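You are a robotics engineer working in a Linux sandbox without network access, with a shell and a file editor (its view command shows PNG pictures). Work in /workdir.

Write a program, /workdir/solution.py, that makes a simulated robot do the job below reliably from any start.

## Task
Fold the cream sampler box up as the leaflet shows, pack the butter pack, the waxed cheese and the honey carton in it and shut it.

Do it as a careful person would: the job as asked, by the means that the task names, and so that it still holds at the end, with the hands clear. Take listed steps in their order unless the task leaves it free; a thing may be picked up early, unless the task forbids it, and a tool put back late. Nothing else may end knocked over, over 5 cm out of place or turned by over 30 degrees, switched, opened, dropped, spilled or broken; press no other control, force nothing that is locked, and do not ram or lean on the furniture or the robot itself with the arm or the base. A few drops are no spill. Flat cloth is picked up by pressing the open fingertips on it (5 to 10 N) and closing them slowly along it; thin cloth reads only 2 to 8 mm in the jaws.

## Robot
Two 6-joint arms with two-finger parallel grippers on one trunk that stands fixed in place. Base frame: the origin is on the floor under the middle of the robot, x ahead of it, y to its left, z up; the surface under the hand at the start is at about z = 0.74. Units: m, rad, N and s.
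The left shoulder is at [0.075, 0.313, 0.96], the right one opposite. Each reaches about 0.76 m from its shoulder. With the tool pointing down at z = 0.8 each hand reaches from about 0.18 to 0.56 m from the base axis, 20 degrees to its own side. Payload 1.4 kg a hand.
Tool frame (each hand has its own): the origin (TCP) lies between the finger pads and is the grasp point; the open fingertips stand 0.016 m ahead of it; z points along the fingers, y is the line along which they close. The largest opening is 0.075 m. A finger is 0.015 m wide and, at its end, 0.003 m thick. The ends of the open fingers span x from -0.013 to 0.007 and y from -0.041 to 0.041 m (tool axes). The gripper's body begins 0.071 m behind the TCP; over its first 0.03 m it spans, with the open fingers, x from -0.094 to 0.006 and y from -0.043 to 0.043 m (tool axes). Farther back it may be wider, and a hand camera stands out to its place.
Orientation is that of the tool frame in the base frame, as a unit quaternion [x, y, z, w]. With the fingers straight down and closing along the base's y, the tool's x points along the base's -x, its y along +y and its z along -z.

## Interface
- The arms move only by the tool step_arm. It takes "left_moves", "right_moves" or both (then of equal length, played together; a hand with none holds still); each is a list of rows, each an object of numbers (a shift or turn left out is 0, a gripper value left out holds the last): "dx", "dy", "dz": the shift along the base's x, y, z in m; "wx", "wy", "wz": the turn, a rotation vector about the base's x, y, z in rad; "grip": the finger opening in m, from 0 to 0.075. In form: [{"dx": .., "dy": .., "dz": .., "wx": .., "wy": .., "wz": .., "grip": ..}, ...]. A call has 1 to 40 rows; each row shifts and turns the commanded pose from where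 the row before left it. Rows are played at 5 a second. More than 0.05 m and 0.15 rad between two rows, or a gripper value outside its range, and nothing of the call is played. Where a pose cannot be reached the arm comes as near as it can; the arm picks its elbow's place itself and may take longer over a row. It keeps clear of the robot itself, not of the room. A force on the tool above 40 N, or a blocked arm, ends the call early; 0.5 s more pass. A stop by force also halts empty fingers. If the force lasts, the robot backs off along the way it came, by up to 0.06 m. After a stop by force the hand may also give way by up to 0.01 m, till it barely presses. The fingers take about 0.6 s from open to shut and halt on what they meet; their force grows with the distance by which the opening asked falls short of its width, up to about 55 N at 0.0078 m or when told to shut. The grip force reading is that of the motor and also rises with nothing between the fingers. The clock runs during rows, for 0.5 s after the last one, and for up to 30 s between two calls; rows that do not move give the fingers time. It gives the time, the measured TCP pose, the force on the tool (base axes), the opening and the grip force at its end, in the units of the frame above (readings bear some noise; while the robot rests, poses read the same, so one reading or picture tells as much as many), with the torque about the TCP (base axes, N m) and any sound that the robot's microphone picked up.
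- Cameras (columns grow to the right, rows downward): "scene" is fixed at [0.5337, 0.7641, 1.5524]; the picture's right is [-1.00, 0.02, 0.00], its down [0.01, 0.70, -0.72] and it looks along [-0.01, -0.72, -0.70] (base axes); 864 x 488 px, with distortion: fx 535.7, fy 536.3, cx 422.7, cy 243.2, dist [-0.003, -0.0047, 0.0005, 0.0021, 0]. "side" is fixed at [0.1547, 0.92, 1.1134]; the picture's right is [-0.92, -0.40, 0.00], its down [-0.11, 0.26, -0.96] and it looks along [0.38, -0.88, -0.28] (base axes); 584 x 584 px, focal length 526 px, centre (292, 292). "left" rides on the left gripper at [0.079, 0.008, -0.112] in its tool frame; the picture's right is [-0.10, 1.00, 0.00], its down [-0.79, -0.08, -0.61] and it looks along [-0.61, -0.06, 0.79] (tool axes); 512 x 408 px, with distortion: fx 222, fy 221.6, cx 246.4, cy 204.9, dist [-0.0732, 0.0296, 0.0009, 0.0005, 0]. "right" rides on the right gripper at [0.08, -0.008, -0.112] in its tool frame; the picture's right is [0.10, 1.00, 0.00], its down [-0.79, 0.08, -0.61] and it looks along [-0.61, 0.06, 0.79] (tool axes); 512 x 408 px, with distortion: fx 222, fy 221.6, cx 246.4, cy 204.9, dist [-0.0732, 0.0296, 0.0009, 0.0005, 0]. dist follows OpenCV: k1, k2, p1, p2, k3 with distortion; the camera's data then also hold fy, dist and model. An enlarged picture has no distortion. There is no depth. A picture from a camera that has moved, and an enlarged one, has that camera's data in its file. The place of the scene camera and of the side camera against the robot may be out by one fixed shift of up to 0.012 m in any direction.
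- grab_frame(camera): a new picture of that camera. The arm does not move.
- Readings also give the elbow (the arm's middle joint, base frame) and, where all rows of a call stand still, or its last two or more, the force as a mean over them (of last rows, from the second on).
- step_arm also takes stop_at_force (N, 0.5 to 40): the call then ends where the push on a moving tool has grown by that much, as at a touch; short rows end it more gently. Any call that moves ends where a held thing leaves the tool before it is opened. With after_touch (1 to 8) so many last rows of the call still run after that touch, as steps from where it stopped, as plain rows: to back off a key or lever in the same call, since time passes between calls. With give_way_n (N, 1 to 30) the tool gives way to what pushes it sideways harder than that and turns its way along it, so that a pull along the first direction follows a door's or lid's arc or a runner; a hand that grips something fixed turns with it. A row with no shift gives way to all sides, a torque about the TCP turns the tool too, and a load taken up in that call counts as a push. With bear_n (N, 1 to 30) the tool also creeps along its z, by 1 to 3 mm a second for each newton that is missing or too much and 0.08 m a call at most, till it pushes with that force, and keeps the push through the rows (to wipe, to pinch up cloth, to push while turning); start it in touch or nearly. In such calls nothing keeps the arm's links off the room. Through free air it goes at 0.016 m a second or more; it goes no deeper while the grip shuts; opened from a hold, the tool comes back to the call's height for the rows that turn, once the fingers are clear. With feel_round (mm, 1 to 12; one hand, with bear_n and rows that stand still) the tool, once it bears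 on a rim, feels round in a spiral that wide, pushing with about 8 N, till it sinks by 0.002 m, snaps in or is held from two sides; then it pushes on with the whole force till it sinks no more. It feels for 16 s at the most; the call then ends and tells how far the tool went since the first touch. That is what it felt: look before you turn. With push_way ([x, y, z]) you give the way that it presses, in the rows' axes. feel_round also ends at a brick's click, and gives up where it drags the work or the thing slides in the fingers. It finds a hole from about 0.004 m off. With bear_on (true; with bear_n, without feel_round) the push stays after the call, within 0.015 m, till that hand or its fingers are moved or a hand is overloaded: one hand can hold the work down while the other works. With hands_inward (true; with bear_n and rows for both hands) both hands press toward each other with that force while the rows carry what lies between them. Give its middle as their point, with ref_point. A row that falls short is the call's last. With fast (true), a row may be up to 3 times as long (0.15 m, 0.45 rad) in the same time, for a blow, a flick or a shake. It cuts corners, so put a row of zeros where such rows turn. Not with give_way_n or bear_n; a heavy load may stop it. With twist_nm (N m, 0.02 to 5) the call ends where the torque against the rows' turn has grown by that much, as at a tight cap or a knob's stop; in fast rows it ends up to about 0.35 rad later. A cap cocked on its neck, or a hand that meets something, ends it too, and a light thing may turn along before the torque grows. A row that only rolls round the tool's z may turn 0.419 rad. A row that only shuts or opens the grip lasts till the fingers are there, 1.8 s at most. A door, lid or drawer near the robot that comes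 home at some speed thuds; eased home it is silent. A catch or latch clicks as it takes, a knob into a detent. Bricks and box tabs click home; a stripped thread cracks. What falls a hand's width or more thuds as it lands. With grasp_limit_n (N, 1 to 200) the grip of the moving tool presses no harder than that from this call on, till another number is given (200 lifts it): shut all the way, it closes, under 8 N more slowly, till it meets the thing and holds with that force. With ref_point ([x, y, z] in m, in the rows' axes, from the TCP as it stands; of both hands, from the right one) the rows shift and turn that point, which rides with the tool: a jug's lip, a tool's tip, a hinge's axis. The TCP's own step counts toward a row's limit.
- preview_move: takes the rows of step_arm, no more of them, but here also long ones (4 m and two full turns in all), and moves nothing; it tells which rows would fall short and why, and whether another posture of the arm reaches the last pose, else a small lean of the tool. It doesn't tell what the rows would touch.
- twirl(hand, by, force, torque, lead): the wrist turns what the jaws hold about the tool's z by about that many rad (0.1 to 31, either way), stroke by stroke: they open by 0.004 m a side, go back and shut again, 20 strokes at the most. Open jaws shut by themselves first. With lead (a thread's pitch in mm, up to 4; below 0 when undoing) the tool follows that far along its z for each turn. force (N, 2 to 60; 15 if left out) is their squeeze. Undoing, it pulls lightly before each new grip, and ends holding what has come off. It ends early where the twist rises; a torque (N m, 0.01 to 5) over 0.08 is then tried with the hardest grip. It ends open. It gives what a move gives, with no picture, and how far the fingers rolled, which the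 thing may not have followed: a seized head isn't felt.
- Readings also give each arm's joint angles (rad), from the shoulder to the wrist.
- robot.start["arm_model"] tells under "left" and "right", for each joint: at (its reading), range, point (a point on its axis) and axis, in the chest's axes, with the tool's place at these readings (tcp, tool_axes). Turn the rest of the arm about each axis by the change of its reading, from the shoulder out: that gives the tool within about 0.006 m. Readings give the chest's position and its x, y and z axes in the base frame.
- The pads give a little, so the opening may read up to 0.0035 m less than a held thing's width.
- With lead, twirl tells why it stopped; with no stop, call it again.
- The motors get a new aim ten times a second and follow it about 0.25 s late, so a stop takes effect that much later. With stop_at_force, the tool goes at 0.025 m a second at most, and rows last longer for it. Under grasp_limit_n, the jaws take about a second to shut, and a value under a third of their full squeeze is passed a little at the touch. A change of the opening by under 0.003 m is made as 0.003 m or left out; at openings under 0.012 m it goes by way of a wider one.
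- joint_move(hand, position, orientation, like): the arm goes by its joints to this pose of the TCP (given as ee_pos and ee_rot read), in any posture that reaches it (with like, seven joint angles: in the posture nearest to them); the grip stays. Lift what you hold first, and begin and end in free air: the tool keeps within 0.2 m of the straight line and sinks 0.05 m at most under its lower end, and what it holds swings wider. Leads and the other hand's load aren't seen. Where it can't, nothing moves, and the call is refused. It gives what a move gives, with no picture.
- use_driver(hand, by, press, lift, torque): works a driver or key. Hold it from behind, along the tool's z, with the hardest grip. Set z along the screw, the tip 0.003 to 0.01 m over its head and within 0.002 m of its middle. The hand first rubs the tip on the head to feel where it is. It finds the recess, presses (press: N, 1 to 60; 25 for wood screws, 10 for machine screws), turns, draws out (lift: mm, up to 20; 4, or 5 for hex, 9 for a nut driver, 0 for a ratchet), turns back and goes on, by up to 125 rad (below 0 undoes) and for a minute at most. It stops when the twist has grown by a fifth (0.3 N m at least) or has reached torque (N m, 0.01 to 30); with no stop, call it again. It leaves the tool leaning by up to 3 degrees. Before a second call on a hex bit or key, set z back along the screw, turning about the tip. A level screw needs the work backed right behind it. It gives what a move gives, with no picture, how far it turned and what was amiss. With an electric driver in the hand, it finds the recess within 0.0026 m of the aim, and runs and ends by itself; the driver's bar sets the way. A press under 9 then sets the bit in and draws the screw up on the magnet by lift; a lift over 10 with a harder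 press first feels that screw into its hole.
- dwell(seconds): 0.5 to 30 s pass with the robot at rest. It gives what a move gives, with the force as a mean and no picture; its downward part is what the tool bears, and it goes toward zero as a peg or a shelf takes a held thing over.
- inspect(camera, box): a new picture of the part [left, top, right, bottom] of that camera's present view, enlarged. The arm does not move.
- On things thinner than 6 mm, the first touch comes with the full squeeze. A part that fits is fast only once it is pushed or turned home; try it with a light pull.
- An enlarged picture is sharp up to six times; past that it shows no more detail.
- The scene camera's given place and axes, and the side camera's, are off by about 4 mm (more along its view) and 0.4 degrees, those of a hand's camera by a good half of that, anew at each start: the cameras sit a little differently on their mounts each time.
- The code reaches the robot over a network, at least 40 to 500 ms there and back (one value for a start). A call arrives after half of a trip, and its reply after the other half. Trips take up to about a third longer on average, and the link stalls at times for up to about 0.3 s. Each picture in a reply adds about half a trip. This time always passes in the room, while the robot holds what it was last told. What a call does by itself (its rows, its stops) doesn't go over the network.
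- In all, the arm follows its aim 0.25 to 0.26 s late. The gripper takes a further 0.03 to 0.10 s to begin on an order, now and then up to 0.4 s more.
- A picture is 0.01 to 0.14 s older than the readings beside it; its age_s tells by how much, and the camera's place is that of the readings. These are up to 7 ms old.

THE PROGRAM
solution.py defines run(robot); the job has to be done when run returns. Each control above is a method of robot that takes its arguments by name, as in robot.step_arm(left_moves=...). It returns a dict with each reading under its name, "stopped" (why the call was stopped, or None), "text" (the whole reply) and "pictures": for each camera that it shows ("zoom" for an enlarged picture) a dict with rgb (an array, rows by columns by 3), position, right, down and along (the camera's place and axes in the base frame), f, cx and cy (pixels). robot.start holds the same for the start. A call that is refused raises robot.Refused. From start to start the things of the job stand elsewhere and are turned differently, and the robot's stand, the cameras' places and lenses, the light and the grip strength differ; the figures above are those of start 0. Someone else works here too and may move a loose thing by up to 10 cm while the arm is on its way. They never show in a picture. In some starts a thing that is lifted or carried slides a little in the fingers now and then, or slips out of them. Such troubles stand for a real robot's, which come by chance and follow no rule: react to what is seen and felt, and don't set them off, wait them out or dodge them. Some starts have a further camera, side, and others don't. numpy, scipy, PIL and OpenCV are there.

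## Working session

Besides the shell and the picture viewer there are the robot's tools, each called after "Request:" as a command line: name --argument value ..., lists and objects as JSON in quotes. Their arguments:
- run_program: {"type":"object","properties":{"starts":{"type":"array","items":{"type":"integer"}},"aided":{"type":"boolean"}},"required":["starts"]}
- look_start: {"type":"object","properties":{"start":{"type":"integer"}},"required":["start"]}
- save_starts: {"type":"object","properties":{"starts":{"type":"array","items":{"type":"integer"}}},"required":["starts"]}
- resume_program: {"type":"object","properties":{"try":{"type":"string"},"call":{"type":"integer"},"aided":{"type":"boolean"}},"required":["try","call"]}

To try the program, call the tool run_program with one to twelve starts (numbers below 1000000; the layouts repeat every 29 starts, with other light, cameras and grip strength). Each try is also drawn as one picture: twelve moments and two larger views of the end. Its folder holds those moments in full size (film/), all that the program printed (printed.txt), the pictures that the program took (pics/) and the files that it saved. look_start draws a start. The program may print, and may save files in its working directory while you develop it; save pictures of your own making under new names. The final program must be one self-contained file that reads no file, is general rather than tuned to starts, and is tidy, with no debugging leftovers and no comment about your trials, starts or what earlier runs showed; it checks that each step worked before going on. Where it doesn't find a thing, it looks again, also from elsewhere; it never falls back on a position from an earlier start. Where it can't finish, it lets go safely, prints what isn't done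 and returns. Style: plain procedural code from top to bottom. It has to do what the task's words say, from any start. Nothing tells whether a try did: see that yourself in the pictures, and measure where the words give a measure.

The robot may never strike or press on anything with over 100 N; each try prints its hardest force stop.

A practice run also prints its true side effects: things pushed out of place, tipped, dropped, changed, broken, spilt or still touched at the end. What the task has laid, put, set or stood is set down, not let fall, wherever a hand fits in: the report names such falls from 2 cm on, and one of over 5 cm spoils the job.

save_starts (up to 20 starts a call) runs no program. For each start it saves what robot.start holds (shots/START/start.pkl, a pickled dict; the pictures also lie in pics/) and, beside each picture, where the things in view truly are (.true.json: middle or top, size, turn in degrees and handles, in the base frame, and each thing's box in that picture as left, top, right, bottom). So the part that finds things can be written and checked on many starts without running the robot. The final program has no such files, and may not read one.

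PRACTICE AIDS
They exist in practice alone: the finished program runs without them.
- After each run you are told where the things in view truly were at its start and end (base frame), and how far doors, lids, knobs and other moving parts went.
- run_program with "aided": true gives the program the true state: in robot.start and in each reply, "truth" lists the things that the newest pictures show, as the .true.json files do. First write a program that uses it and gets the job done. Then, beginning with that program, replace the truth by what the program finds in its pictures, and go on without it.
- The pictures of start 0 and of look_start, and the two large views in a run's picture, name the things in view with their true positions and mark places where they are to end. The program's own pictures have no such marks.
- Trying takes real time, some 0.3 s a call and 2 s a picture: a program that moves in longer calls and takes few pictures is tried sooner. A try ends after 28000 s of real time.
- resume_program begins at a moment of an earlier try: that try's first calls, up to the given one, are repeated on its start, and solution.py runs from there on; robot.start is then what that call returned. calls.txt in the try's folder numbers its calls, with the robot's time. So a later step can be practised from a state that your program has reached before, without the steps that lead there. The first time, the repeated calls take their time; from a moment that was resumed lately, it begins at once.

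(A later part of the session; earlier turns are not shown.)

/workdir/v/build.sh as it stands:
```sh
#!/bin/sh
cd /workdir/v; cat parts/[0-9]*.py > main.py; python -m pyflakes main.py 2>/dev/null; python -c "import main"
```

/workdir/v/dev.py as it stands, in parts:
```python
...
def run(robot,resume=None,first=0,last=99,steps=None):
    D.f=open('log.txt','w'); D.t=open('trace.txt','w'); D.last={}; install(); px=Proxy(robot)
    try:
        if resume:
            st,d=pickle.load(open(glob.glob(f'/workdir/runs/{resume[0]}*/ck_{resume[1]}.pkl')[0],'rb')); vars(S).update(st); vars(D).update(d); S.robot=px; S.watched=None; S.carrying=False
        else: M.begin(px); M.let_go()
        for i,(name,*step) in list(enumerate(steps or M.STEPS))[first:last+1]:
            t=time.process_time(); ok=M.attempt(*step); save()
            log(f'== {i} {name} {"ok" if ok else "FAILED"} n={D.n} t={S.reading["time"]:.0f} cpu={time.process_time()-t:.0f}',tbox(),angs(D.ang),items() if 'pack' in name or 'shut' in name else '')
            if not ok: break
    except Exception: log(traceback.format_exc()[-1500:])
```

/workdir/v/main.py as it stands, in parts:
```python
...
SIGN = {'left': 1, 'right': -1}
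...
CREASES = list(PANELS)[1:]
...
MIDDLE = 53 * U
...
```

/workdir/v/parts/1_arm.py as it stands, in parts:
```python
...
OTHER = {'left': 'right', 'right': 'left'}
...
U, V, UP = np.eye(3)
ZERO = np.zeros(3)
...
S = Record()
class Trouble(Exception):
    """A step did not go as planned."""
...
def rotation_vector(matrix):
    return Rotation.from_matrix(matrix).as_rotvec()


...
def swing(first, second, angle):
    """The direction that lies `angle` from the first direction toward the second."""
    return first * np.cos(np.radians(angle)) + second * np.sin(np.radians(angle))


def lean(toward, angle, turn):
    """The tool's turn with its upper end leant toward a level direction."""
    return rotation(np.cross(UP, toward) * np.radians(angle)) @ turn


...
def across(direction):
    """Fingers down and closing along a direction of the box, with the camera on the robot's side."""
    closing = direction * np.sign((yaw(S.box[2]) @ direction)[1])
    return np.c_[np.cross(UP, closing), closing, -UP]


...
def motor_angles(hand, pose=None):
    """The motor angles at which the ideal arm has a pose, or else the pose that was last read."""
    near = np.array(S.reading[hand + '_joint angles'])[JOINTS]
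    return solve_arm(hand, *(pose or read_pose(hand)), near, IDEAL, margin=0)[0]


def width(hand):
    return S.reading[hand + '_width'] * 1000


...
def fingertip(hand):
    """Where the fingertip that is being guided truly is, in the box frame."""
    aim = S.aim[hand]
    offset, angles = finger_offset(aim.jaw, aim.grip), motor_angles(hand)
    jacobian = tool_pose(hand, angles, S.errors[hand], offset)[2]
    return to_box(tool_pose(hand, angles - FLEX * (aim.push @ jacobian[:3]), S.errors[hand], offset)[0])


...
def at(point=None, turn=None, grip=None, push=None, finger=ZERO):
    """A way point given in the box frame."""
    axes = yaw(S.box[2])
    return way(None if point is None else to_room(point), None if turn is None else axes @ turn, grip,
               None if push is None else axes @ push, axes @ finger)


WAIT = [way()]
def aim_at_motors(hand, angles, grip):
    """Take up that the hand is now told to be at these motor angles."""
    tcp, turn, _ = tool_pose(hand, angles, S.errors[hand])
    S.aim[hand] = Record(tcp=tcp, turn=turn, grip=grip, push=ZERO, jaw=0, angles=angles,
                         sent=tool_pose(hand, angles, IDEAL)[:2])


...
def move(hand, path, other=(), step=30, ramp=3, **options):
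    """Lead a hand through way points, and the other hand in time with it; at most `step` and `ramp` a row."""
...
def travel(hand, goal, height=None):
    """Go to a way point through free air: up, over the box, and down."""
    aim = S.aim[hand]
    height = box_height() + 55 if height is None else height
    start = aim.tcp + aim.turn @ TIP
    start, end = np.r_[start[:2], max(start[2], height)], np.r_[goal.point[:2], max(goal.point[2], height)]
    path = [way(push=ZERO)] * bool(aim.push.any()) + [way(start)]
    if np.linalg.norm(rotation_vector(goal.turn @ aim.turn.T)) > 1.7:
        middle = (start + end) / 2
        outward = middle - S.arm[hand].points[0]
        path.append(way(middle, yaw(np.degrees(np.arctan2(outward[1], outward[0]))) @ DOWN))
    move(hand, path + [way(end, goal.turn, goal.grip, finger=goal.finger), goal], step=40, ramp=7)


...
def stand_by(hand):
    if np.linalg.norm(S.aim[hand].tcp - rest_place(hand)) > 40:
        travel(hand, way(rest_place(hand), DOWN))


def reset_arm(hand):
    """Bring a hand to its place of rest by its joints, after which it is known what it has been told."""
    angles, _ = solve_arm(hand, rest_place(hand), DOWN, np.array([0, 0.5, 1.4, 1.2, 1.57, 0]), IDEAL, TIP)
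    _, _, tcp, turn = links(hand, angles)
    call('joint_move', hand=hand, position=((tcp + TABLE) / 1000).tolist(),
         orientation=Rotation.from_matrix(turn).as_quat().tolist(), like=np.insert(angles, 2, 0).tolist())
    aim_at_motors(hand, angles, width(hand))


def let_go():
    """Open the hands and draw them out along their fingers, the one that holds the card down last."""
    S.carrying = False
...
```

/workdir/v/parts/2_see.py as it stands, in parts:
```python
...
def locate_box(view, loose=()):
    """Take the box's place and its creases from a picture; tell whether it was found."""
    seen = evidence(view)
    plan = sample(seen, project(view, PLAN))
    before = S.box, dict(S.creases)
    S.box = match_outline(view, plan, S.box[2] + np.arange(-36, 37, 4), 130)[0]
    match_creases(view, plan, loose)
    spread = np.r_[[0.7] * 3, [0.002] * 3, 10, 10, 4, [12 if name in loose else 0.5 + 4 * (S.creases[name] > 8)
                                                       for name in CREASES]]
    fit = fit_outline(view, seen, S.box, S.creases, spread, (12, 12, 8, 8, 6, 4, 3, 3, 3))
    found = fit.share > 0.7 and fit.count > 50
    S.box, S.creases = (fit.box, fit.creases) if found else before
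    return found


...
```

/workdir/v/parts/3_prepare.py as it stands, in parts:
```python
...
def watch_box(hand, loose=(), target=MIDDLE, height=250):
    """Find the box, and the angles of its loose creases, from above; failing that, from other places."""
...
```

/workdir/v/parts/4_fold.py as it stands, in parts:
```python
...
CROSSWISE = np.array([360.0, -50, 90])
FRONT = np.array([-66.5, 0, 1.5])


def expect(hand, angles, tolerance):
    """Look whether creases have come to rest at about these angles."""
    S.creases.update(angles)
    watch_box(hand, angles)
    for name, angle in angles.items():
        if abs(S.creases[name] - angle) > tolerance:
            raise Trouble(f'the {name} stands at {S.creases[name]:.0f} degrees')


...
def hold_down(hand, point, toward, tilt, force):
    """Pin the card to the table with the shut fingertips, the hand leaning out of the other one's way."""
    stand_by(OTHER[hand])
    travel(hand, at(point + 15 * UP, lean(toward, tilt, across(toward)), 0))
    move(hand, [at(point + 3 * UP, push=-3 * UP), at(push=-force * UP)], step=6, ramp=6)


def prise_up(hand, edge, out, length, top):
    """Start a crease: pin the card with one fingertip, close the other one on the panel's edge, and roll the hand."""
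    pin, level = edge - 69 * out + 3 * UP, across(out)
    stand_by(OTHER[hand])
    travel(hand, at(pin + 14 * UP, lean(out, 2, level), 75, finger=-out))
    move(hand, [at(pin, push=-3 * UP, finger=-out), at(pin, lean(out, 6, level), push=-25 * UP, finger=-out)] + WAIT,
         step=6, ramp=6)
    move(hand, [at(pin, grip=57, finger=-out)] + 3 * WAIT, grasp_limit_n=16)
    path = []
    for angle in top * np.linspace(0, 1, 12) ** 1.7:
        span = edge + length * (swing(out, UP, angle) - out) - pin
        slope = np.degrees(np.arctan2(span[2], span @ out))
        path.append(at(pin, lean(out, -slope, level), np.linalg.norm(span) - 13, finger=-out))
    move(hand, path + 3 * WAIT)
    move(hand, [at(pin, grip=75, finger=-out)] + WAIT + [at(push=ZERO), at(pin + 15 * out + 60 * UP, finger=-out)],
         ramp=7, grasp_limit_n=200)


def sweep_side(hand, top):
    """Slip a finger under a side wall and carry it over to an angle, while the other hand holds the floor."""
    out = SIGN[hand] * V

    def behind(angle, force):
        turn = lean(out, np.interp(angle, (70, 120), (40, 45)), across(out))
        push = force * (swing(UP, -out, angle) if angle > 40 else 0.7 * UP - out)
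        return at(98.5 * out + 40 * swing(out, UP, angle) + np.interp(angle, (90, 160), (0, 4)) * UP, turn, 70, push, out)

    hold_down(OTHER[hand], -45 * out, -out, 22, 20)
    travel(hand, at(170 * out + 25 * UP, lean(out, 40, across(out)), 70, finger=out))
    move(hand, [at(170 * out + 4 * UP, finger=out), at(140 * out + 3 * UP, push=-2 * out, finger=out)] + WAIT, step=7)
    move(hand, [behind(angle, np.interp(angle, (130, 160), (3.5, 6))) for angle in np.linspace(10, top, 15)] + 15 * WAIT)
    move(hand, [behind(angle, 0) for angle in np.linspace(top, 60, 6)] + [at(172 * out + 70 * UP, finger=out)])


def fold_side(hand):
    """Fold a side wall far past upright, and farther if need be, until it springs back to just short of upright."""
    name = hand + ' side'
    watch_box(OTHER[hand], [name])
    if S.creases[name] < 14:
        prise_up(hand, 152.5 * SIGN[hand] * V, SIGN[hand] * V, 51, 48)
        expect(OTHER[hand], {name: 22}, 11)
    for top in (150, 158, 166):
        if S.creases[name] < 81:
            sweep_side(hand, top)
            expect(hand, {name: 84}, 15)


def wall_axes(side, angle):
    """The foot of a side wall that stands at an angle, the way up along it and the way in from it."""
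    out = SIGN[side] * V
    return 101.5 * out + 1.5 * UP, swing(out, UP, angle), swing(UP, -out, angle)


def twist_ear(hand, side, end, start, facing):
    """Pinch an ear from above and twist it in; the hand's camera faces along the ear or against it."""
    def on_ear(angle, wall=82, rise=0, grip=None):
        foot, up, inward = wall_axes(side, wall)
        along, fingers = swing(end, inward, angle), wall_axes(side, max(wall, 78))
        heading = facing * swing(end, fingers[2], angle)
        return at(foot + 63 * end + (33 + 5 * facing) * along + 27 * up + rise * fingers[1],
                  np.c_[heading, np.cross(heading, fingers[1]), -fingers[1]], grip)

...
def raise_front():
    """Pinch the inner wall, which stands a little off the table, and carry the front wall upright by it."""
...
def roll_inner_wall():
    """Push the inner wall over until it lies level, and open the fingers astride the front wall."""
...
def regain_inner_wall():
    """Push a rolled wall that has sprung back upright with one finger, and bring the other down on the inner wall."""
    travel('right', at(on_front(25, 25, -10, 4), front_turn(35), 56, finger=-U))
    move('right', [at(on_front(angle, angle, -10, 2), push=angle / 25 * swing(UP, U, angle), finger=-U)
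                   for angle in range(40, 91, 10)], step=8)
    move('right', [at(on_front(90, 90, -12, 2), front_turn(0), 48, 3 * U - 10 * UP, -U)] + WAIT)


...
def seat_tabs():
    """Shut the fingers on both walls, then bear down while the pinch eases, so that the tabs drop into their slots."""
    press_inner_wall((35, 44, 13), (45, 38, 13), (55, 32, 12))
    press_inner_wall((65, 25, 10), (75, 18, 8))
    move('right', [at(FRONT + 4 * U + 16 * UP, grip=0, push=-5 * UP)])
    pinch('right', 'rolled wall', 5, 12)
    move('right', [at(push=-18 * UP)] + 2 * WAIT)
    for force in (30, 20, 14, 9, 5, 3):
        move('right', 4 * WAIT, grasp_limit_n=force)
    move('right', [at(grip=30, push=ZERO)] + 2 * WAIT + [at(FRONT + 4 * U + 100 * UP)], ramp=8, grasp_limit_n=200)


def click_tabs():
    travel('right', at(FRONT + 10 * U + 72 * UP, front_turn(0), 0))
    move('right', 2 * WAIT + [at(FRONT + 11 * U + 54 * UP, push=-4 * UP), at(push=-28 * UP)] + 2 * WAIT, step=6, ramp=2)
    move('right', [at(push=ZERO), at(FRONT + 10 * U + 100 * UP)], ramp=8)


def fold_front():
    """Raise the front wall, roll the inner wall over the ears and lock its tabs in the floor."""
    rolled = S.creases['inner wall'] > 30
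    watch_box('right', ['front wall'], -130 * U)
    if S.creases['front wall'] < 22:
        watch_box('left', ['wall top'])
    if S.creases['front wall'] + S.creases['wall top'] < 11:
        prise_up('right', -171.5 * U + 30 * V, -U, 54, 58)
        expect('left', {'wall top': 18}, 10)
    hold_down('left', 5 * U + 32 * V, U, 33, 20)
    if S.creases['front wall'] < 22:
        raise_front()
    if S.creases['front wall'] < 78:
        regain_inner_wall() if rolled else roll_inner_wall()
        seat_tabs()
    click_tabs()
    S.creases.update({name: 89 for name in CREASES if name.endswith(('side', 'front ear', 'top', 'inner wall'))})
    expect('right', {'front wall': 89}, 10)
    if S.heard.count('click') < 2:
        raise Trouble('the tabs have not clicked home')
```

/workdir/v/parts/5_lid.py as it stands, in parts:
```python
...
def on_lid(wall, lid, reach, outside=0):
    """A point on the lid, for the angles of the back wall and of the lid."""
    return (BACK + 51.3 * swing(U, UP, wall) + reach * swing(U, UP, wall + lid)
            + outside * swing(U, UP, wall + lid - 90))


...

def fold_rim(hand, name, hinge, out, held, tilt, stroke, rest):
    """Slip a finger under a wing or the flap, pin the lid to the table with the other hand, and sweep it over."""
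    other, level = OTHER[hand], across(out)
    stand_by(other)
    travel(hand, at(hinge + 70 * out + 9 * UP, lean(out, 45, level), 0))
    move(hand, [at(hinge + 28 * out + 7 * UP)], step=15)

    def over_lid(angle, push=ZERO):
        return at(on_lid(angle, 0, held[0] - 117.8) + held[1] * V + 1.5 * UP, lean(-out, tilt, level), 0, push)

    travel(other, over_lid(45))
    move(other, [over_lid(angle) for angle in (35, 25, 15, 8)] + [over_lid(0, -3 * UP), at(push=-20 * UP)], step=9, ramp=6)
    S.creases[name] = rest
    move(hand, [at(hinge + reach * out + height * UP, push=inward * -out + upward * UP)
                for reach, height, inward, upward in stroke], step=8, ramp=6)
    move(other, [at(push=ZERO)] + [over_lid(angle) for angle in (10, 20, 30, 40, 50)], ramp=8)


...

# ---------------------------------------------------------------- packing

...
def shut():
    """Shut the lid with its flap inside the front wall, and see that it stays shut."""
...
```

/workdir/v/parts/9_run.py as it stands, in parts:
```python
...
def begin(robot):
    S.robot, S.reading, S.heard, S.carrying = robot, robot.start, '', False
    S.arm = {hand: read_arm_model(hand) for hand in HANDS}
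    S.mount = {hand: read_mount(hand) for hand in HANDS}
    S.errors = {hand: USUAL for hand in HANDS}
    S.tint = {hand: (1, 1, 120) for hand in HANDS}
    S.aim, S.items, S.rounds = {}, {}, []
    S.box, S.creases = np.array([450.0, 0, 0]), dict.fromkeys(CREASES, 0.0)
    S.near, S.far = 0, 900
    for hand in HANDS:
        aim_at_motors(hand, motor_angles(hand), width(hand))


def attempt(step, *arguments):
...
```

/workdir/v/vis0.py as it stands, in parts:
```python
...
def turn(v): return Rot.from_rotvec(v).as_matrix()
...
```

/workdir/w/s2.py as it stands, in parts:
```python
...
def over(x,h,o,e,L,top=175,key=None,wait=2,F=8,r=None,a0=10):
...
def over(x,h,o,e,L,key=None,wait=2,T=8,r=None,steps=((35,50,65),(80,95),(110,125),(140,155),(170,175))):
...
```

```bash
cd /workdir
python - <<'E'
p='v/parts/4_fold.py'; s=open(p).read()
a=s.index('def prise_up'); b=s.index('def sweep_side')
s=s[:a]+'''def prise_up(hand, edge, out, length, top):
    """Start a crease: set one fingertip against the panel's edge, pin the card with the other, and roll the hand."""
    level = across(out)
    stand_by(OTHER[hand])
    travel(hand, at(edge + 9 * out + 12 * UP, lean(out, 7, level), 75, finger=out))
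    move(hand, [at(edge + 9 * out, push=-2 * UP, finger=out), at(edge - 2 * out, push=-2.5 * out - 2 * UP, finger=out)]
         + WAIT, step=5)
    pin = (fingertip(hand) - 75 * out) * (1, 1, 0) + 3 * UP
    move(hand, [at(pin, lean(out, 5, level), push=-21 * UP, finger=-out)], ramp=5)
    move(hand, [at(pin, grip=65, finger=-out)] + 2 * WAIT, grasp_limit_n=14)
    path = []
    for angle in top * np.linspace(0, 1, 11) ** 1.7:
        span = 75 * out + length * (swing(out, UP, angle) - out) - 3 * UP
        slope = np.degrees(np.arctan2(span[2], span @ out))
        path.append(at(pin, lean(out, -slope, level), np.linalg.norm(span) - 10, finger=-out))
    move(hand, path)
    move(hand, [at(pin, grip=75, finger=-out)] + WAIT + [at(push=ZERO), at(pin + 15 * out + 60 * UP, finger=-out)],
         ramp=7, grasp_limit_n=200)


'''+s[b:]
s=s.replace('for top in (150, 158, 166):','for top in (157, 164):')
s=s.replace("def on_ear(angle, wall=82,","def on_ear(angle, wall=85,")
s=s.replace('''def expect(hand, angles, tolerance):
    """Look whether creases have come to rest at about these angles."""
    S.creases.update(angles)
    watch_box(hand, angles)
''','''def expect(hand, angles, tolerance, target=MIDDLE):
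    """Look whether creases have come to rest at about these angles."""
    S.creases.update(angles)
    watch_box(hand, angles, target)
''')
a=s.index('def fold_front():')
s=s[:a]+'''def fold_front():
    """Raise the front wall, roll the inner wall over the ears and lock its tabs in the floor."""
    rolled = S.creases['inner wall'] > 30
    watch_box('right', ['front wall'], BEFORE_FRONT)
    if S.creases['front wall'] < 22:
        watch_box('left', ['wall top'])
    if S.creases['front wall'] + S.creases['wall top'] < 11:
        prise_up('right', -171.5 * U + 30 * V, -U, 54, 56)
        expect('left', {'wall top': 20}, 12)
    if S.creases['front wall'] < 78:
        hold_down('left', 5 * U + 32 * V, U, 33, 20)
        if S.creases['front wall'] < 22:
            raise_front()
        regain_inner_wall() if rolled else roll_inner_wall()
        seat_tabs()
        expect('right', {'front wall': 89}, 11, BEFORE_FRONT)
    click_tabs()
    S.creases.update({name: 89 for name in CREASES if name.endswith(('side', 'front ear', 'top', 'inner wall'))})
    if S.heard.count('click') < 2:
        raise Trouble('the tabs have not clicked home')

'''
s=s.replace("FRONT = np.array([-66.5, 0, 1.5])\n","FRONT = np.array([-66.5, 0, 1.5])\nBEFORE_FRONT = -130 * U\n")
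s=s.replace('''    move('right', [at(grip=30, push=ZERO)] + 2 * WAIT + [at(FRONT + 4 * U + 100 * UP)], ramp=8, grasp_limit_n=200)
''','''    move('right', [at(grip=30, push=ZERO)] + 2 * WAIT + [at(FRONT + 4 * U + 100 * UP)], ramp=8, grasp_limit_n=200)
    S.creases.update({'wall top': 70, 'inner wall': 90})
''')
open(p,'w').write(s)
p='v/parts/1_arm.py'; s=open(p).read()
s=s.replace('''                aim_at_motors(hand, motor_angles(hand), width(hand))
        if ended and''','''                aim_at_motors(hand, motor_angles(hand), width(hand))
                S.adrift.add(hand)
        if ended and''')
s=s.replace('''    if np.linalg.norm(rotation_vector(goal.turn @ aim.turn.T)) > 1.7:
''','''    if hand in S.adrift:
        move(hand, path, ramp=7)
        reset_arm(hand)
        return travel(hand, goal, height)
    if np.linalg.norm(rotation_vector(goal.turn @ aim.turn.T)) > 1.7:
''')
s=s.replace('''    aim_at_motors(hand, angles, width(hand))


def let_go''','''    aim_at_motors(hand, angles, width(hand))
    S.adrift.discard(hand)


def let_go''')
open(p,'w').write(s)
p='v/parts/9_run.py'; s=open(p).read()
s=s.replace("S.aim, S.items, S.rounds = {}, {}, []","S.aim, S.adrift, S.items, S.rounds = {}, set(), {}, []")
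open(p,'w').write(s)
p='v/dev.py'; s=open(p).read()
s=s.replace("S.watched=None; S.carrying=False","S.adrift=getattr(S,'adrift',set()); S.carrying=False")
open(p,'w').write(s)
E
sh v/build.sh; cat > solution.py <<'E'
import sys; sys.path.insert(0,'/workdir/v')
import dev
def run(robot): dev.run(robot,resume=('080_start1',370),first=11)
E
```

```text
(no output)
```

Request:
resume_program --try "080_start1" --call 370 --aided true

```text
start 1: the program ran to its end; ended at 1183 s after 164 calls; force stops 2, the hardest at 40 N; side effects: none; picture: runs/081_start1/film.png
truly, at the start (base frame, m): cream sampler box middle [0.407, 0.057, 0.741], turned 109.0 degrees; butter pack middle [0.435, 0.307, 0.756], turned -62.0 degrees; cream sampler box inside top [0.406, 0.056, 0.743], turned 109.0 degrees; waxed cheese middle [0.262, 0.276, 0.756], turned 175.0 degrees; honey carton middle [0.245, -0.26, 0.756], turned -163.0 degrees; cream sampler box lid middle [0.238, -0.002, 0.741], turned to -0.0 degrees (shut 90.0, open 0.0); cream sampler box back wall middle [0.32, 0.026, 0.741], turned to -0.0 degrees (shut 90.0, open 0.0); cream sampler box left lid wing middle [0.274, -0.113, 0.741], turned to 0.0 degrees (shut 90.0, open 0.0); cream sampler box right side middle [0.365, 0.177, 0.741], turned to 0.0 degrees (shut 90.0, open 0.0); cream sampler box left back ear middle [0.363, -0.093, 0.741], turned to 0.0 degrees (shut 90.0, open 0.0); cream sampler box right back ear middle [0.279, 0.146, 0.741], turned to 0.0 degrees (shut 90.0, open 0.0); cream sampler box lid flap middle [0.16, -0.03, 0.741], turned to 0.0 degrees (shut 90.0, open 0.0); cream sampler box right lid wing middle [0.197, 0.106, 0.741], turned to 0.0 degrees (shut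 90.0, open 0.0); cream sampler box right front ear middle [0.452, 0.207, 0.741], turned to -0.0 degrees (shut 90.0, open 0.0); cream sampler box left side middle [0.449, -0.063, 0.741], turned to 0.0 degrees (shut 90.0, open 0.0); cream sampler box front wall middle [0.494, 0.087, 0.741], turned to -0.0 degrees (shut 90.0, open 0.0)
truly, at the end (base frame, m): cream sampler box middle [0.308, -0.002, 0.741], turned -88.0 degrees; butter pack middle [0.432, 0.418, 0.756], turned 1.0 degrees; cream sampler box inside top [0.31, -0.002, 0.743], turned -88.0 degrees; waxed cheese middle [0.3, 0.418, 0.756], turned -180.0 degrees; honey carton middle [0.306, -0.365, 0.756], turned -178.0 degrees; cream sampler box right side middle [0.311, -0.103, 0.767], turned to 90.2 degrees (shut 90.0, open 0.0); cream sampler box left side middle [0.305, 0.1, 0.767], turned to 89.1 degrees (shut 90.0, open 0.0); cream sampler box right front ear middle [0.246, -0.075, 0.767], turned to 89.6 degrees (shut 90.0, open 0.0); cream sampler box left front ear middle [0.243, 0.069, 0.767], turned to 89.6 degrees (shut 90.0, open 0.0); cream sampler box left back ear middle [0.367, 0.073, 0.767], turned to 94.6 degrees (shut 90.0, open 0.0); cream sampler box right back ear middle [0.371, -0.073, 0.767], turned to 95.0 degrees (shut 90.0, open 0.0); cream sampler box left lid wing middle [0.478, 0.113, 0.789], turned to 47.6 degrees (shut 90.0, open 0.0); cream sampler box right lid wing middle [0.488, -0.113, 0.776], turned to 1.4 degrees (shut 90.0, open 0.0); cream sampler box wall top middle [0.244, -0.003, 0.793], turned to 87.7 degrees (shut 90.0, open 0.0); cream sampler box inner wall middle [0.248, -0.003, 0.768], turned to 91.5 degrees (shut 90.0, open 0.0); cream sampler box front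 wall middle [0.241, -0.003, 0.767], turned to 89.4 degrees (shut 90.0, open 0.0)
truly, parts that move: cream sampler box lid turns from 90 (shut) to 0 (open) degrees: -0 at the start, -0.1 to 12.8 on the way, -0.1 at the end; cream sampler box back wall turns from 90 (shut) to 0 (open) degrees: -0 at the start, -5.7 to 18.4 on the way, 17 at the end; cream sampler box left lid wing turns from 90 (shut) to 0 (open) degrees: 0 at the start, 0 to 47.6 on the way, 47.6 at the end; cream sampler box right side turns from 90 (shut) to 0 (open) degrees: 0 at the start, 0 to 144.5 on the way, 90.2 at the end; cream sampler box left back ear turns from 90 (shut) to 0 (open) degrees: 0 at the start, -8.8 to 172 on the way, 94.6 at the end; cream sampler box right back ear turns from 90 (shut) to 0 (open) degrees: 0 at the start, -22.7 to 172 on the way, 95 at the end; cream sampler box lid flap turns from 90 (shut) to 0 (open) degrees: 0 at the start, 0 to 51.6 on the way, 51.4 at the end; cream sampler box right lid wing turns from 90 (shut) to 0 (open) degrees: 0 at the start, 0 to 1.5 on the way, 1.4 at the end
```

```bash
cd /workdir; python v/sh.py; python v/sh.py - t prise_up raise_front | head -20
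```

```text
# 081_start1
  373 box r ok 0.96/324 [361.2 -55.  449.2] err [-2.1 -3.6 -0.6] fw=-0/1
  377 box l ok 0.96/327 [361.6 -52.5 449.1] err [-1.7 -1.  -0.7] wt=4/0
  388 box l ok 0.94/317 [361.4 -39.3 448.3] err [-1.9 -0.8 -0.6] wt=18/13
  403 * press_inner_wall:1149 stopped stopped in row 5 (right hand): the held thing left the tool; the commanded pose is now the measured one
  422 box r ok 0.95/225 [359.8 -40.2 448.4] err [-3.6 -0.7 -0.5] fw=89/90 wt=70/78 iw=90/101 Lfe=79/90 Rfe=82/90
  424 * click_tabs:1168 heard click, click
== 11 the front wall ok n=425 t=935 cpu=1 [362. -35.  89.] Rs=89 Lbe=95 Rbe=95 Rfe=90 Ls=89 fw=89 wt=90 iw=89 Lfe=90 
  428 box r ok 0.96/291 [361.7 -38.  448.4] err [-1.7  1.4 -0.4] wt=83/90 bw=1/0
  442 box l ok 0.95/314 [362.4 -40.1 448.5] err [-2.   0.4 -0.4] bw=19/18
== 12 the back wall ok n=442 t=967 cpu=1 [363. -36.  89.] bw=18 Rs=89 Lbe=95 Rbe=95 Rfe=90 Ls=89 fw=89 wt=88 iw=91 Lfe=90 
  445 box l ok 0.95/318 [362.3 -40.2 448.4] err [-2.1  0.3 -0.4] wt=82/88 fl=-0/1
  455 box r ok 0.96/293 [363.6 -41.9 448.4] err [ 0.3 -0.4 -0.4] wt=77/88 fl=53/52
== 13 the flap ok n=455 t=996 cpu=1 [362. -37.  89.] bw=18 Rs=89 Lbe=95 Rbe=95 fl=52 Rfe=90 Ls=89 fw=89 wt=88 iw=91 Lfe=90 
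  458 box r ok 0.96/288 [363.8 -41.9 448.3] err [ 0.4 -0.4 -0.5] wt=72/88
  465 box r ok 0.89/284 [311.5  -4.1 360.5] err [ 0.1 -0.7 -0.3] wt=66/88
== 14 turning the box back ok n=465 t=1016 cpu=0 [310.   1.   1.] bw=18 Rs=90 Lbe=95 Rbe=95 fl=52 Rfe=90 Ls=89 fw=89 wt=88 iw=91 Lfe=90 
  469 box l ok 0.92/271 [310.   -3.  360.3] err [-1.3  0.5 -0.5] wt=59/88 Lw=1/0
  479 box r ok 0.90/304 [308.5  -6.3 361.4] err [-0.9  0.1 -0.4] wt=55/88 Lw=52/47
  479 !! fold_wing: the left wing stands at 52 degrees
  486 box l ok 0.91/274 [308.1  -5.7 360.9] err [-1.2  0.8 -0.9] wt=51/88 Lw=52/47
  496 box r ok 0.87/291 [308.3  -6.1 361.3] err [-1.   0.3 -0.6] wt=48/88 Lw=53/47
  496 !! fold_wing: the left wing stands at 53 degrees
  503 box l ok 0.89/284 [307.9  -5.7 360.8] err [-1.4  0.8 -1. ] wt=45/88 Lw=52/47
  513 box r ok 0.88/303 [307.9  -5.9 361.2] err [-1.4  0.5 -0.6] wt=43/88 Lw=53/47
  513 !! fold_wing: the left wing stands at 53 degrees
  520 box l ok 0.95/264 [308.1  -6.1 360.8] err [-1.2  0.4 -1. ] wt=41/88 Lw=51/47
  530 box r ok 0.87/304 [308.   -6.  361.1] err [-1.4  0.4 -0.7] wt=39/88 Lw=53/48
  530 !! fold_wing: the left wing stands at 53 degrees
== 15 the left wing FAILED n=534 t=1183 cpu=2 [308.  -2.   2.] bw=17 Lw=48 Rs=90 Lbe=95 Rbe=95 fl=51 Rfe=90 Ls=89 fw=89 wt=88 iw=92 Lfe=90 
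# 081_start1
379 prise_up:1004 R[-180.5 29.6 16.3] e[-0. 0.4 -4.3] F[-1.7 3.4 1.4] w74.9 box [1. -1.7] 1
380 prise_up:1005 R[-159.5 28. 0.2] e[-10. 2. -0.2] F[-1. 1.1 0.5] w74.9 box [12. -1.5] 0
381 prise_up:1008 R[-88.1 25.9 1.1] e[3.6 2.1 1.9] F[3. 1.7 19.9] w74.3 box [12. -1.5] 0 fw=0
382 prise_up:1009 R[-91.2 26.5 1.] e[6.7 1.5 2.] F[0.5 -0.7 19.9] w70.6 box [11. -1.5] 0 Ls=79
383 prise_up:1015 R[-93.9 29.6 3.8] e[9.4 -1.6 -0.8] F[-3. 0.3 18.7] w59.8 box [12. -1.5] 0 wt=38 iw=14
384 prise_up:1016 R[-99.5 25.4 62.2] e[-0.1 2.6 0.8] F[3.6 -3.4 -2.1] w74.6 box [14. -1.5] 0 wt=13 iw=-0
391 raise_front:1114 R[-191.5 -1.8 33.5] e[-0. 1.8 -2.] F[0.7 0.9 0.3] w39.7 box [0.9 -1.9] 1
392 raise_front:1115 R[-144.5 0.7 4.7] e[-2. -0.7 -0.2] F[-0.9 -1.5 -0.7] w39.7 box [0.9 -1.9] 1 fw=2 wt=16 iw=2
393 raise_front:1116 R[-136.8 0.2 23.9] e[-2.5 -0.2 -2.6] F[-0.9 -1.1 0.3] w2.2 box [0.9 -1.9] 1 fw=7 wt=26 iw=10
395 raise_front:1123 R[-62.8 1.6 77.3] e[4.1 -1.6 4.1] F[-3.3 2.2 -2.3] w2.2 box [-0.1 -1.9] 1 Rs=80 Rfe=88 Ls=77 fw=83 wt=21 iw=4 Lfe=88
396 raise_front:1124 R[-114. 0.2 114.8] e[0.4 -0.2 1.2] F[1.2 -1.4 -0.5] w30.1 box [-0.1 -1.9] 1 Rfe=80 fw=41 wt=16 iw=2 Lfe=80
```

```bash
cd /workdir; python v/sh.py - t 429 475 | grep -v "watch_box\|stand_by"; sed -n '/^def set_lid/,/^def tuck/p' w/s2.py | head -90
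```

```text
# 081_start1
429 grip_front_wall:1211 R[-59.5 0.4 77.1] e[-3.5 -0.4 -2.1] F[0.8 0.6 0.3] w36.4 box [-1.4 -1.7] 0
430 grip_front_wall:1212 R[-60.4 -0.1 37.5] e[-2.6 0.1 -2.5] F[0.4 0.2 1.] w36.4 box [-1.4 -1.7] 0
431 pinch:988 R[-61. -0.1 37.5] e[-2. 0.1 -2.5] F[0.7 0.3 0.2] w8.6 box [2.6 -1.6] 0 iw=91
432 raise_back:1222 L[304.6 -0.9 61.5] e[0.4 0.9 -1.5] F[-1.5 1.3 2.] w0.0 box [2.6 -1.6] 0
433 raise_back:1223 R[-64.1 1.6 47.6] e[1.1 -1.6 1.4] F[0.4 -1.5 -1.2] w8.6 box [2.5 0.4] 0 tilt5
434 raise_back:1224 L[262.6 0.4 6.] e[-2.6 -0.4 2.] F[2. -0. -0.4] w0.0 box [0.5 0.4] 0 tilt5
435 raise_back:1229 L[257.4 1.7 32.6] e[-0.6 -1.7 2.5] F[1.3 -2.2 -2.9] w0.0 R[-63.1 -0.7 37.4] e[0.1 0.7 -2.4] F[-1.3 0.1 7.6] w8.6 box [-2.4 -1.7] 0 tilt1 lid=7 fw=90
436 raise_back:1230 L[163.8 -0.6 166.8] e[-0.6 0.6 2.1] F[1.5 -0.8 -0.6] w0.0 box [-2.4 -1.7] 0 tilt1 lid=13 fl=3
437 raise_back:1231 L[310.6 -0.4 41.] e[1.4 0.4 -1.] F[-2.9 4. 1.5] w0.0 R[-63.7 0.3 37.4] e[0.7 -0.3 -2.4] F[-2. 1.7 2.1] w8.6 box [-2.4 -1.7] 0 lid=0 fl=1
438 raise_back:1232 R[-63.4 1.3 93.] e[0.4 -1.3 2.] F[-1.6 2.3 -1.6] w35.8 box [-2.4 -2.7] 0 wt=88
446 fold_rim:1240 L[310.6 -1.6 10.9] e[-0.6 1.6 -1.9] F[-1.1 2.6 2.4] w0.0 box [-0.2 -2.1] 0
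447 fold_rim:1241 L[269.6 0.9 4.] e[-1.6 -0.9 3.] F[0.6 -1.2 -0.3] w0.0 box [-0.2 -2.1] 0
448 fold_rim:1246 R[139.4 -1.2 79.2] e[0.2 1.2 -3.1] F[0.6 -0.2 0.6] w0.0 box [-0.2 -2.1] 0
449 fold_rim:1247 R[169.2 0.4 3.9] e[0.8 -0.4 -0.9] F[0.8 -0.6 21.] w0.0 box [2.8 -2.] 0 tilt17 fl=19
450 fold_rim:1249 L[288.3 0.4 50.4] e[1.7 -0.4 -0.4] F[-1.7 1.4 0.5] w0.0 box [2.8 -2.] 0 tilt17 fl=52
451 fold_rim:1251 R[134. -0.4 78.7] e[-1. 0.4 3.6] F[3.1 -2.1 -0.6] w0.0 box [-1.2 -1.1] 0
459 carry_box:950 R[-21.9 -102.7 71.9] e[-3.1 -0.3 -5.9] F[3.7 -3.9 0.4] w50.0 box [0.4 0.4] 0
460 carry_box:951 R[-23.2 -102.6 28.9] e[-1.8 -0.4 -2.9] F[-0.6 0.8 0.8] w50.0 box [0.4 0.4] 0
461 pinch:988 R[-23.3 -102.5 28.9] e[-1.7 -0.5 -2.9] F[2.3 -0.6 2.4] w2.2 box [0.5 -1.6] 0
462 carry_box:959 R[-25. -104.1 84.5] e[0. 1.1 1.5] F[-0.2 -0.3 -1.8] w36.1 box [1.4 -3.5] 1 Rs=90
470 fold_rim:1240 L[191.6 167.1 11.3] e[-1.6 0.2 -2.3] F[0.1 -0. 2.2] w0.0 box [1.3 -0.5] 0
471 fold_rim:1241 L[189.6 126.2 5.7] e[0.4 -0.9 1.3] F[2.6 0.2 -0.6] w0.0 box [1.3 -0.5] 0
472 fold_rim:1246 R[142.3 -35.7 80.3] e[-1.2 0.7 -2.7] F[4.1 2.5 1.1] w0.0 box [1.3 -0.5] 0
473 fold_rim:1247 R[172.2 -34.6 1.9] e[-0.2 -0.4 1.1] F[3.9 2.4 19.6] w0.0 box [3.3 -3.5] 1 tilt16 bw=16 Lw=19
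474 fold_rim:1249 L[187.7 146.6 59.8] e[2.3 0.7 5.2] F[1.4 -0. -1.5] w0.0 box [3.3 -3.5] 1 tilt16 Lw=47
475 fold_rim:1251 R[133. -35.7 81.4] e[1.3 0.7 2.4] F[3.9 2.1 -0.8] w0.0 box [-0.7 -3.5] 1
def set_lid(x,top=65):
    e=x.B@[1,0,0]; key=['fl','lid','bw']; R=across(e); p=x.W(-63,0,35); o=x.W(66.5,0,0); L=.215; r=L-.022
    x.go(right=[P(p+Z*.08,R,.04,[0,0,0]),P(p),P(g=0),P(),P()],left=[P(o+e*(L+.03)+Z*.06,lean(e,50,R),0,[0,0,0])])
    x.go(right=[P(p+Z*.014,lean(e,-7,R),F=Z*1),P()]); x.st('lifted',[],key)
    x.go(left=[P(o+e*(L+.02)+Z*.008),P(o+e*r+Z*.008)],v=.015)
    def at(a): c,s=cs(a); return P(o+r*(e*c+Z*s),lean(e,np.interp(a,[10,60],[50,60]),R),F=(Z*c-e*s)*1)
    x.go(right=[P(p,R,F=[0,0,0]),P(F=-6*Z)],left=[at(5),at(10)]); x.st('down',H,key)
    x.go(left=[at(a) for a in np.linspace(15,top,8)]+[P()]*3); x.st('top',H,key); x.zoom('side',x.W(100,0,80),.25)
    x.go(left=[at(a) for a in np.linspace(top,12,6)]+[P(o+e*(L+.03)+Z*.04,F=[0,0,0])],right=[P(F=[0,0,0])]); x.st('rest',[],key)
    x.go(right=[P(g=.04),P(),P(),P(p+Z*.1)]); x.setframe(); x.st('free',[],key)
def fold(x,h,o,e,L,ph,T,lk=20):
    k=other(h); R=across(e); key=['Lw','Rw','lid','bw','fl']
    x.go(**{h:[P(o+e*(L+.03)+Z*.08,lean(e,45,R),0,[0,0,0]),P(o+e*(L+.025)+Z*.008)]})
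    x.go(**{h:[P(o+e*(L-.013)+Z*.007)]},v=.015)
    d=ph-x.W(66.5,x.L(ph)[1],0); r=np.linalg.norm(d); U=d/r; o2=ph-d
    def at(a): c,s=cs(a); return o2+r*(U*c+Z*s)
    x.go(**{k:[P(at(50)+Z*.03,lean(-e,lk,R),0,[0,0,0])]+[P(at(a)) for a in (50,40,30,20,10)]})
    x.go(**{k:[P(ph+Z*.003,F=-3*Z),P(F=-20*Z)]},v=.008,df=6); x.st('held',H,key)
    over(x,h,o,e,L,key=key,T=T,steps=((35,50,65),(80,95,110,125),(140,155,170,175)))
    x.go(**{k:[P(F=[0,0,0])]+[P(at(a)) for a in (10,20,30,40,50)]+[P(at(50)+Z*.04)]},df=8); x.st('free',[],key); x.zoom('side',o+Z*.03,.2); x.setframe()
def over(x,h,o,e,L,key=None,T=7,wait=2,**kw):
    def at(d,z): return o+e*d/1000+Z*z/1000
    if L==.0415:
        x.go(**{h:[P(at(26,20),F=T*(.8*Z-.3*e)),P(at(16,30),F=T*(.55*Z-.7*e)),P(at(-2,33),F=T*(.15*Z-e)),P()]},v=.008); x.st('across',[h],key)
        x.go(**{h:[P(at(15,35),F=[0,0,0]),P(at(50,50))]},df=6); x.st('rest',[],key); return
    x.go(**{h:[P(at(26,20),F=T*(.8*Z-.3*e)),P(at(16,30),F=T*(.55*Z-.7*e))]},v=.008); None
    x.go(**{h:[P(at(0,33),F=T*(.15*Z-e)),P(at(-20,28),F=-T*e),P()]},v=.008); x.st('across',[h],key)
    x.go(**{h:[P(at(-28,16),F=T*(-.7*Z-.6*e)),P(at(-30,5),F=-12*Z-2*e)]+[P()]*(wait*5)},v=.008); None
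    x.go(**{h:[P(at(-26,18),F=[0,0,0]),P(at(-10,32)),P(at(15,38)),P(at(50,65))]},df=6); x.st('rest',[],key)
def pliers(x,h):
    s=sg(h); k=other(h); R=across(x.B@[0,1,0]); key=['Lbe','Rbe','Ls','Rs']
    hold(x,k,x.W(-15,-s*55,0),lean(x.B@[0,-s,0],20,R),F=15)
    x.go(**{h:[P(x.W(100,s*87,110),R,.052,[0,0,0]),P(x.W(100,s*87,22))]})
    x.go(**{h:[P(x.W(60,s*87,22),F=x.B@[-2,0,0]),P(x.W(28,s*87,22)),P()]},v=.012); x.st('pushed',[h],key)
    x.go(**{h:[P(x.W(22,s*99,22),g=0,F=[0,0,0])]+[P()]*8},v=.004); x.st('shut',[h],key)
    x.go(**{h:[P(x.W(28,s*87,22),g=.052),P(x.W(70,s*87,22)),P(x.W(70,s*87,120))]},v=.015); x.st('rest',[h],key)
    unhold(x,k); x.setframe()
def pack(x,h,name,v,along,slide=0,N=5):
    t=thing(x,name); p=np.r_[t['centre'][:2],.74+.012]; yb=np.degrees(np.arctan2(x.B[1,0],x.B[0,0]))
    b=yb+(90 if along else 0); b=(b+90)%180-90
    if abs(b)>60: b=-sg(h)*abs(b) if abs(abs(b)-90)<1e-6 else (b if b*sg(h)<0 else b-180*np.sign(b))
    a=t['yaw'] if name[0]!='w' else 0; per=180 if name[0]=='b' else 90
    a=(a-b+per/2)%per-per/2+b if name[0]=='b' else (a+45)%90-45
    q=x.W(3,v,15.5)-(x.B@[.015,-.007,0] if h=='left' else 0); x.log(name,a,b)
    x.go(**{h:[P(p+Z*.12,yawR(a),.075,[0,0,0]),P(p)]})
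    x.go(**{h:P(g=0)},grasp_limit_n=N); x.go(**{h:[P(),P()]}); x.st("grip",[h],[])
    f=x.r[h+'_contact_force'][2]
    x.go(**{h:[P(p+Z*.13),P(q+Z*.125,yawR(b)),P(q+Z*.05),P()]}); x.log('  w',x.r[h+'_contact_force'][2]-f,x.L(np.array(thing(x,name)['centre'])),x.L(x.tip(h)))
    w=x.r[h+'_width']; q2=q+x.B@[0,slide/1000,0]
    x.go(**{h:[P(q+Z*.01),P(q),P(q2),P()]},v=.008)
    x.go(**{h:[P(g=min(w+.014,.075)),P(),P(),P(q2+Z*.12)]},grasp_limit_n=200); t=thing(x,name); x.log('  at',x.L(np.array(t['centre'])),t['yaw'])
def lidpt(x,b,l,r,n=0):
    c,s=cs(b); c2,s2=cs(b+l); return x.W(66.5+51.3*c+r*c2+n*s2,0,1.5+51.3*s+r*s2-n*c2)
def close(x):
    e=x.B@[1,0,0]; R=across(e); p=x.W(-63,0,35); key=['fl','lid','bw','Lw','Rw','Lbe','Rbe']
    x.go(right=[P(p+Z*.1,R,.03,[0,0,0]),P(p),P(g=0),P(),P(F=-5*Z)],left=[P(x.W(280,0,120),lean(e,55,R),0,[0,0,0]),P(x.W(270,0,20))])
    x.go(left=P(x.W(218,0,20)))
    def at(b,l,T=1.5): c,s=cs(b+l); return P(lidpt(x,b,l,100,3),lean(e,np.interp(b+l,[60,150],[55,15]),R),F=T*(Z*c-e*s)-e*1.5*min(b/60,1))
    for A in (((5,28),(20,28),(35,28)),((50,28),(65,30),(80,32)),((88,36),(90,45))):
        x.go(left=[at(*a) for a in A]); x.st(str(A[-1]),['left'],key)
    x.zoom('side',x.W(0,0,60),.2)
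    x.go(right=[P(g=.03,F=[0,0,0]),P(),P(),P(p+Z*.03-e*.005),P(x.W(-90,0,60),lean(-e,30,R),0),P(x.W(-71,0,35))])
    for A in (((90,55),(88,65)),((86,75),(86,80)),((88,88),(90,92))):
        x.go(left=[at(*a) for a in A]+[P()],v=.01); x.st(str(A[-1]),['left'],key); x.zoom('side',x.W(0,0,50),.15)
    x.go(left=[P(F=-8*Z-3*e),P(),P()]); x.st('press',['left'],key)
    x.go(left=[P(F=[0,0,0]),P(x.W(0,0,200))],right=[P(),P(x.W(-120,0,120))],v=.015); x.st('free',[],key); x.zoom('side',x.W(0,0,50),.15)
    x.done(x.rb.dwell(seconds=10)); x.st('later',[],key)
def close(x):
    e=x.B@[1,0,0]; R=across(e); p=x.W(-63,0,35); key=['fl','lid','bw','Lw','Rw','Lbe','Rbe']; d=-e*.012
    x.go(right=[P(p+Z*.1,R,.03,[0,0,0]),P(p),P(g=0),P(),P(F=-5*Z)],left=[P(x.W(280,0,120),lean(e,55,R),0,[0,0,0]),P(x.W(270,0,20))])
    x.go(left=P(x.W(205,0,20)))
    def at(b,l,r,T=1.5,U=0,t=55): c,s=cs(b+l); return P(lidpt(x,b,l,r,3)+d,lean(e,t,R),F=T*(Z*c-e*s)+U*Z)
    x.go(left=[at(0,l,90) for l in (30,50,70,90,105,70)]+[at(0,50,60,0),at(0,60,40,0)]); x.st('pre',['left'],key)
    for A in (((5,70,40,1,3),(15,65,40,1,4),(30,60,40,1,3)),((50,55,40,2,2),(70,50,40,2,1),(88,45,40,2))):
        x.go(left=[at(*a) for a in A],v=.015); x.st(str(A[-1]),['left'],key)
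    x.zoom('side',x.W(0,0,60),.2)
    x.go(left=[at(75,30,40,0),at(75,30,85,0),at(88,42,85,2,t=50)]); x.st('re',['left'],key)
    x.go(right=[P(g=.03,F=[0,0,0]),P(),P(),P(p+Z*.03-e*.005),P(x.W(-90,0,60),lean(-e,35,R),0),P(x.W(-71,0,35))])
    for A in (((90,55),(88,65)),((86,75),(86,80)),((88,88),(90,92))):
        x.go(left=[at(*a,85,2,t=30) for a in A]+[P()],v=.01); x.st(str(A[-1]),['left'],key); x.zoom('side',x.W(0,0,50),.15)
    x.go(left=[P(F=-8*Z-3*e),P(),P()]); x.st('press',['left'],key)
    x.go(left=[P(F=[0,0,0]),P(x.W(0,0,200))],right=[P(),P(x.W(-120,0,120))],v=.015); x.st('free',[],key); x.zoom('side',x.W(0,0,50),.15)
    x.done(x.rb.dwell(seconds=10)); x.st('later',[],key)
def tilt_tray(x,top=58):
    e=x.B@[1,0,0]; R=across(e); p=x.W(-63,0,35); key=['fl','lid','bw']; o=x.W(66.5,0,1.5); ax=np.cross(Z,e)
    x.go(right=[P(p+Z*.1,R,.03,[0,0,0]),P(p),P(g=0),P(),P(F=-5*Z)],left=[P(x.W(190,0,150),lean(e,15,R),0,[0,0,0]),P(x.W(178,0,50))])
    x.go(left=[P(x.W(182,0,10),F=-3*Z),P(x.W(182,0,3),F=-15*Z)],v=.01); x.st('held',H,key)
    def at(a,F=3): Q=rot(ax,a); return P(o+Q@(p-o),Q@R,F=Q@Z*F*.3-Z*F)
    x.go(right=[at(a) for a in np.linspace(5,top,8)]+[P()]*3); x.st('top',H,key); x.zoom('side',x.W(60,0,60),.22)
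    x.go(right=[at(a,0) for a in np.linspace(top,30,4)])
```

```bash
cd /workdir
python - <<'E'
p='v/parts/4_fold.py'; s=open(p).read()
a=s.index('def sweep_side'); b=s.index('def wall_axes')
s=s[:a]+'''def slip_under(hand, hinge, out, radius):
    travel(hand, at(hinge + (radius + 35) * out + 20 * UP, lean(out, 45, across(out)), 0))
    move(hand, [at(hinge + (radius + 30) * out + 4 * UP), at(hinge + radius * out + 4 * UP, push=-out)], step=8)


def sweep(hand, hinge, out, radius, top, most):
    """Carry a panel over from behind, pushing the harder the more it lags, until an angle or a force is reached."""
    def behind(angle, force):
        return at(hinge + radius * swing(out, UP, angle), push=force * swing(UP, -out, angle - 10))

    reached, force = 10, 3
    for _ in range(20):
        goal = min(reached + 22, top)
        move(hand, [behind(goal, force)] + WAIT, step=7)
        arm = fingertip(hand) - hinge
        reached = np.degrees(np.arctan2(max(arm[2], 0), arm @ out))
        force = max(force + 0.2 * radius * np.radians(goal - reached), 0)
        if reached > top - 3 or force > most:
            break
    move(hand, 10 * WAIT)
    move(hand, [behind(angle, 0) for angle in np.linspace(reached, 60, 6)] + [at(hinge + 65 * out + 65 * UP)], ramp=6)


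def fold_side(hand):
    """Fold a side wall far past upright, and farther if need be, until it springs back to just short of upright."""
    name, out = hand + ' side', SIGN[hand] * V
    watch_box(OTHER[hand], [name])
    if S.creases[name] < 14:
        prise_up(hand, 152.5 * out, out, 51, 50)
        expect(OTHER[hand], {name: 22}, 11)
    for top in (144, 152):
        if S.creases[name] < 81:
            hold_down(OTHER[hand], -45 * out, -out, 22, 20)
            slip_under(hand, 101.5 * out + 1.5 * UP, out, 38)
            sweep(hand, 101.5 * out + 1.5 * UP, out, 38, top, 10)
            expect(hand, {name: 84}, 15)


'''+s[b:]
s=s.replace("push=-2.5 * out - 2 * UP","push=-1.5 * out - 2 * UP")
open(p,'w').write(s)
p='v/parts/5_lid.py'; s=open(p).read()
a=s.index('def fold_rim'); b=s.index('# ---------------------------------------------------------------- packing')
s=s[:a]+'''def fold_rim(hand, hinge, out, held, tilt, top):
    """Slip a finger under a wing or the flap, pin the lid to the table with the other hand, and sweep it over."""
    def over_lid(angle, push=ZERO):
        point = on_lid(angle, 0, held[0] - 117.8) + held[1] * V + 1.5 * UP
        return at(point, lean(-out, tilt, across(out)), 0, push)

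    other = OTHER[hand]
    stand_by(other)
    slip_under(hand, hinge, out, 29)
    travel(other, over_lid(45))
    move(other, [over_lid(angle) for angle in (35, 25, 15, 8)] + [over_lid(0, -3 * UP), at(push=-20 * UP)],
         step=9, ramp=6)
    sweep(hand, hinge, out, 29, top, 12)
    move(other, [at(push=ZERO)] + [over_lid(angle) for angle in (10, 20, 30, 40, 50)], ramp=8)


def fold_flap():
    """Fold the flap only a little past square: it must stay springy to hold the lid shut."""
    watch_box('left', ['flap'])
    for top in (102, 114):
        if S.creases['flap'] < 48:
            fold_rim('left', 240 * U + 1.5 * UP, U, (170, 0), 25, top)
            expect('right', {'flap': 55}, 25)


def fold_wing(hand):
    """Fold a wing flat on the lid, so that it rests just past square."""
    name, out = hand + ' wing', SIGN[hand] * V
    watch_box(hand, [name])
    if S.creases[name] < 85:
        fold_rim(hand, 190 * U + 97.3 * out + 1.5 * UP, out, (172, -35 * SIGN[hand]), 15, 178)
        expect(OTHER[hand], {name: 99}, 14)


'''+s[b:]
open(p,'w').write(s)
p='v/parts/2_see.py'; s=open(p).read()
s=s.replace('''    spread = np.r_[[0.7] * 3, [0.002] * 3, 10, 10, 4, [12 if name in loose else 0.5 + 4 * (S.creases[name] > 8)
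                                                       for name in CREASES]]
''','''    sprung = [name for name in CREASES if S.creases[name] > 8 and name not in ('wall top', 'inner wall')]
    spread = np.r_[[0.7] * 3, [0.002] * 3, 10, 10, 4,
                   [12 if name in loose else 4.5 if name in sprung else 0.5 for name in CREASES]]
''')
open(p,'w').write(s)
E
sh v/build.sh; cat > solution.py <<'E'
import sys; sys.path.insert(0,'/workdir/v')
import dev
def run(robot): dev.run(robot,resume=('081_start1',442),first=13)
E
```

```text
(no output)
```

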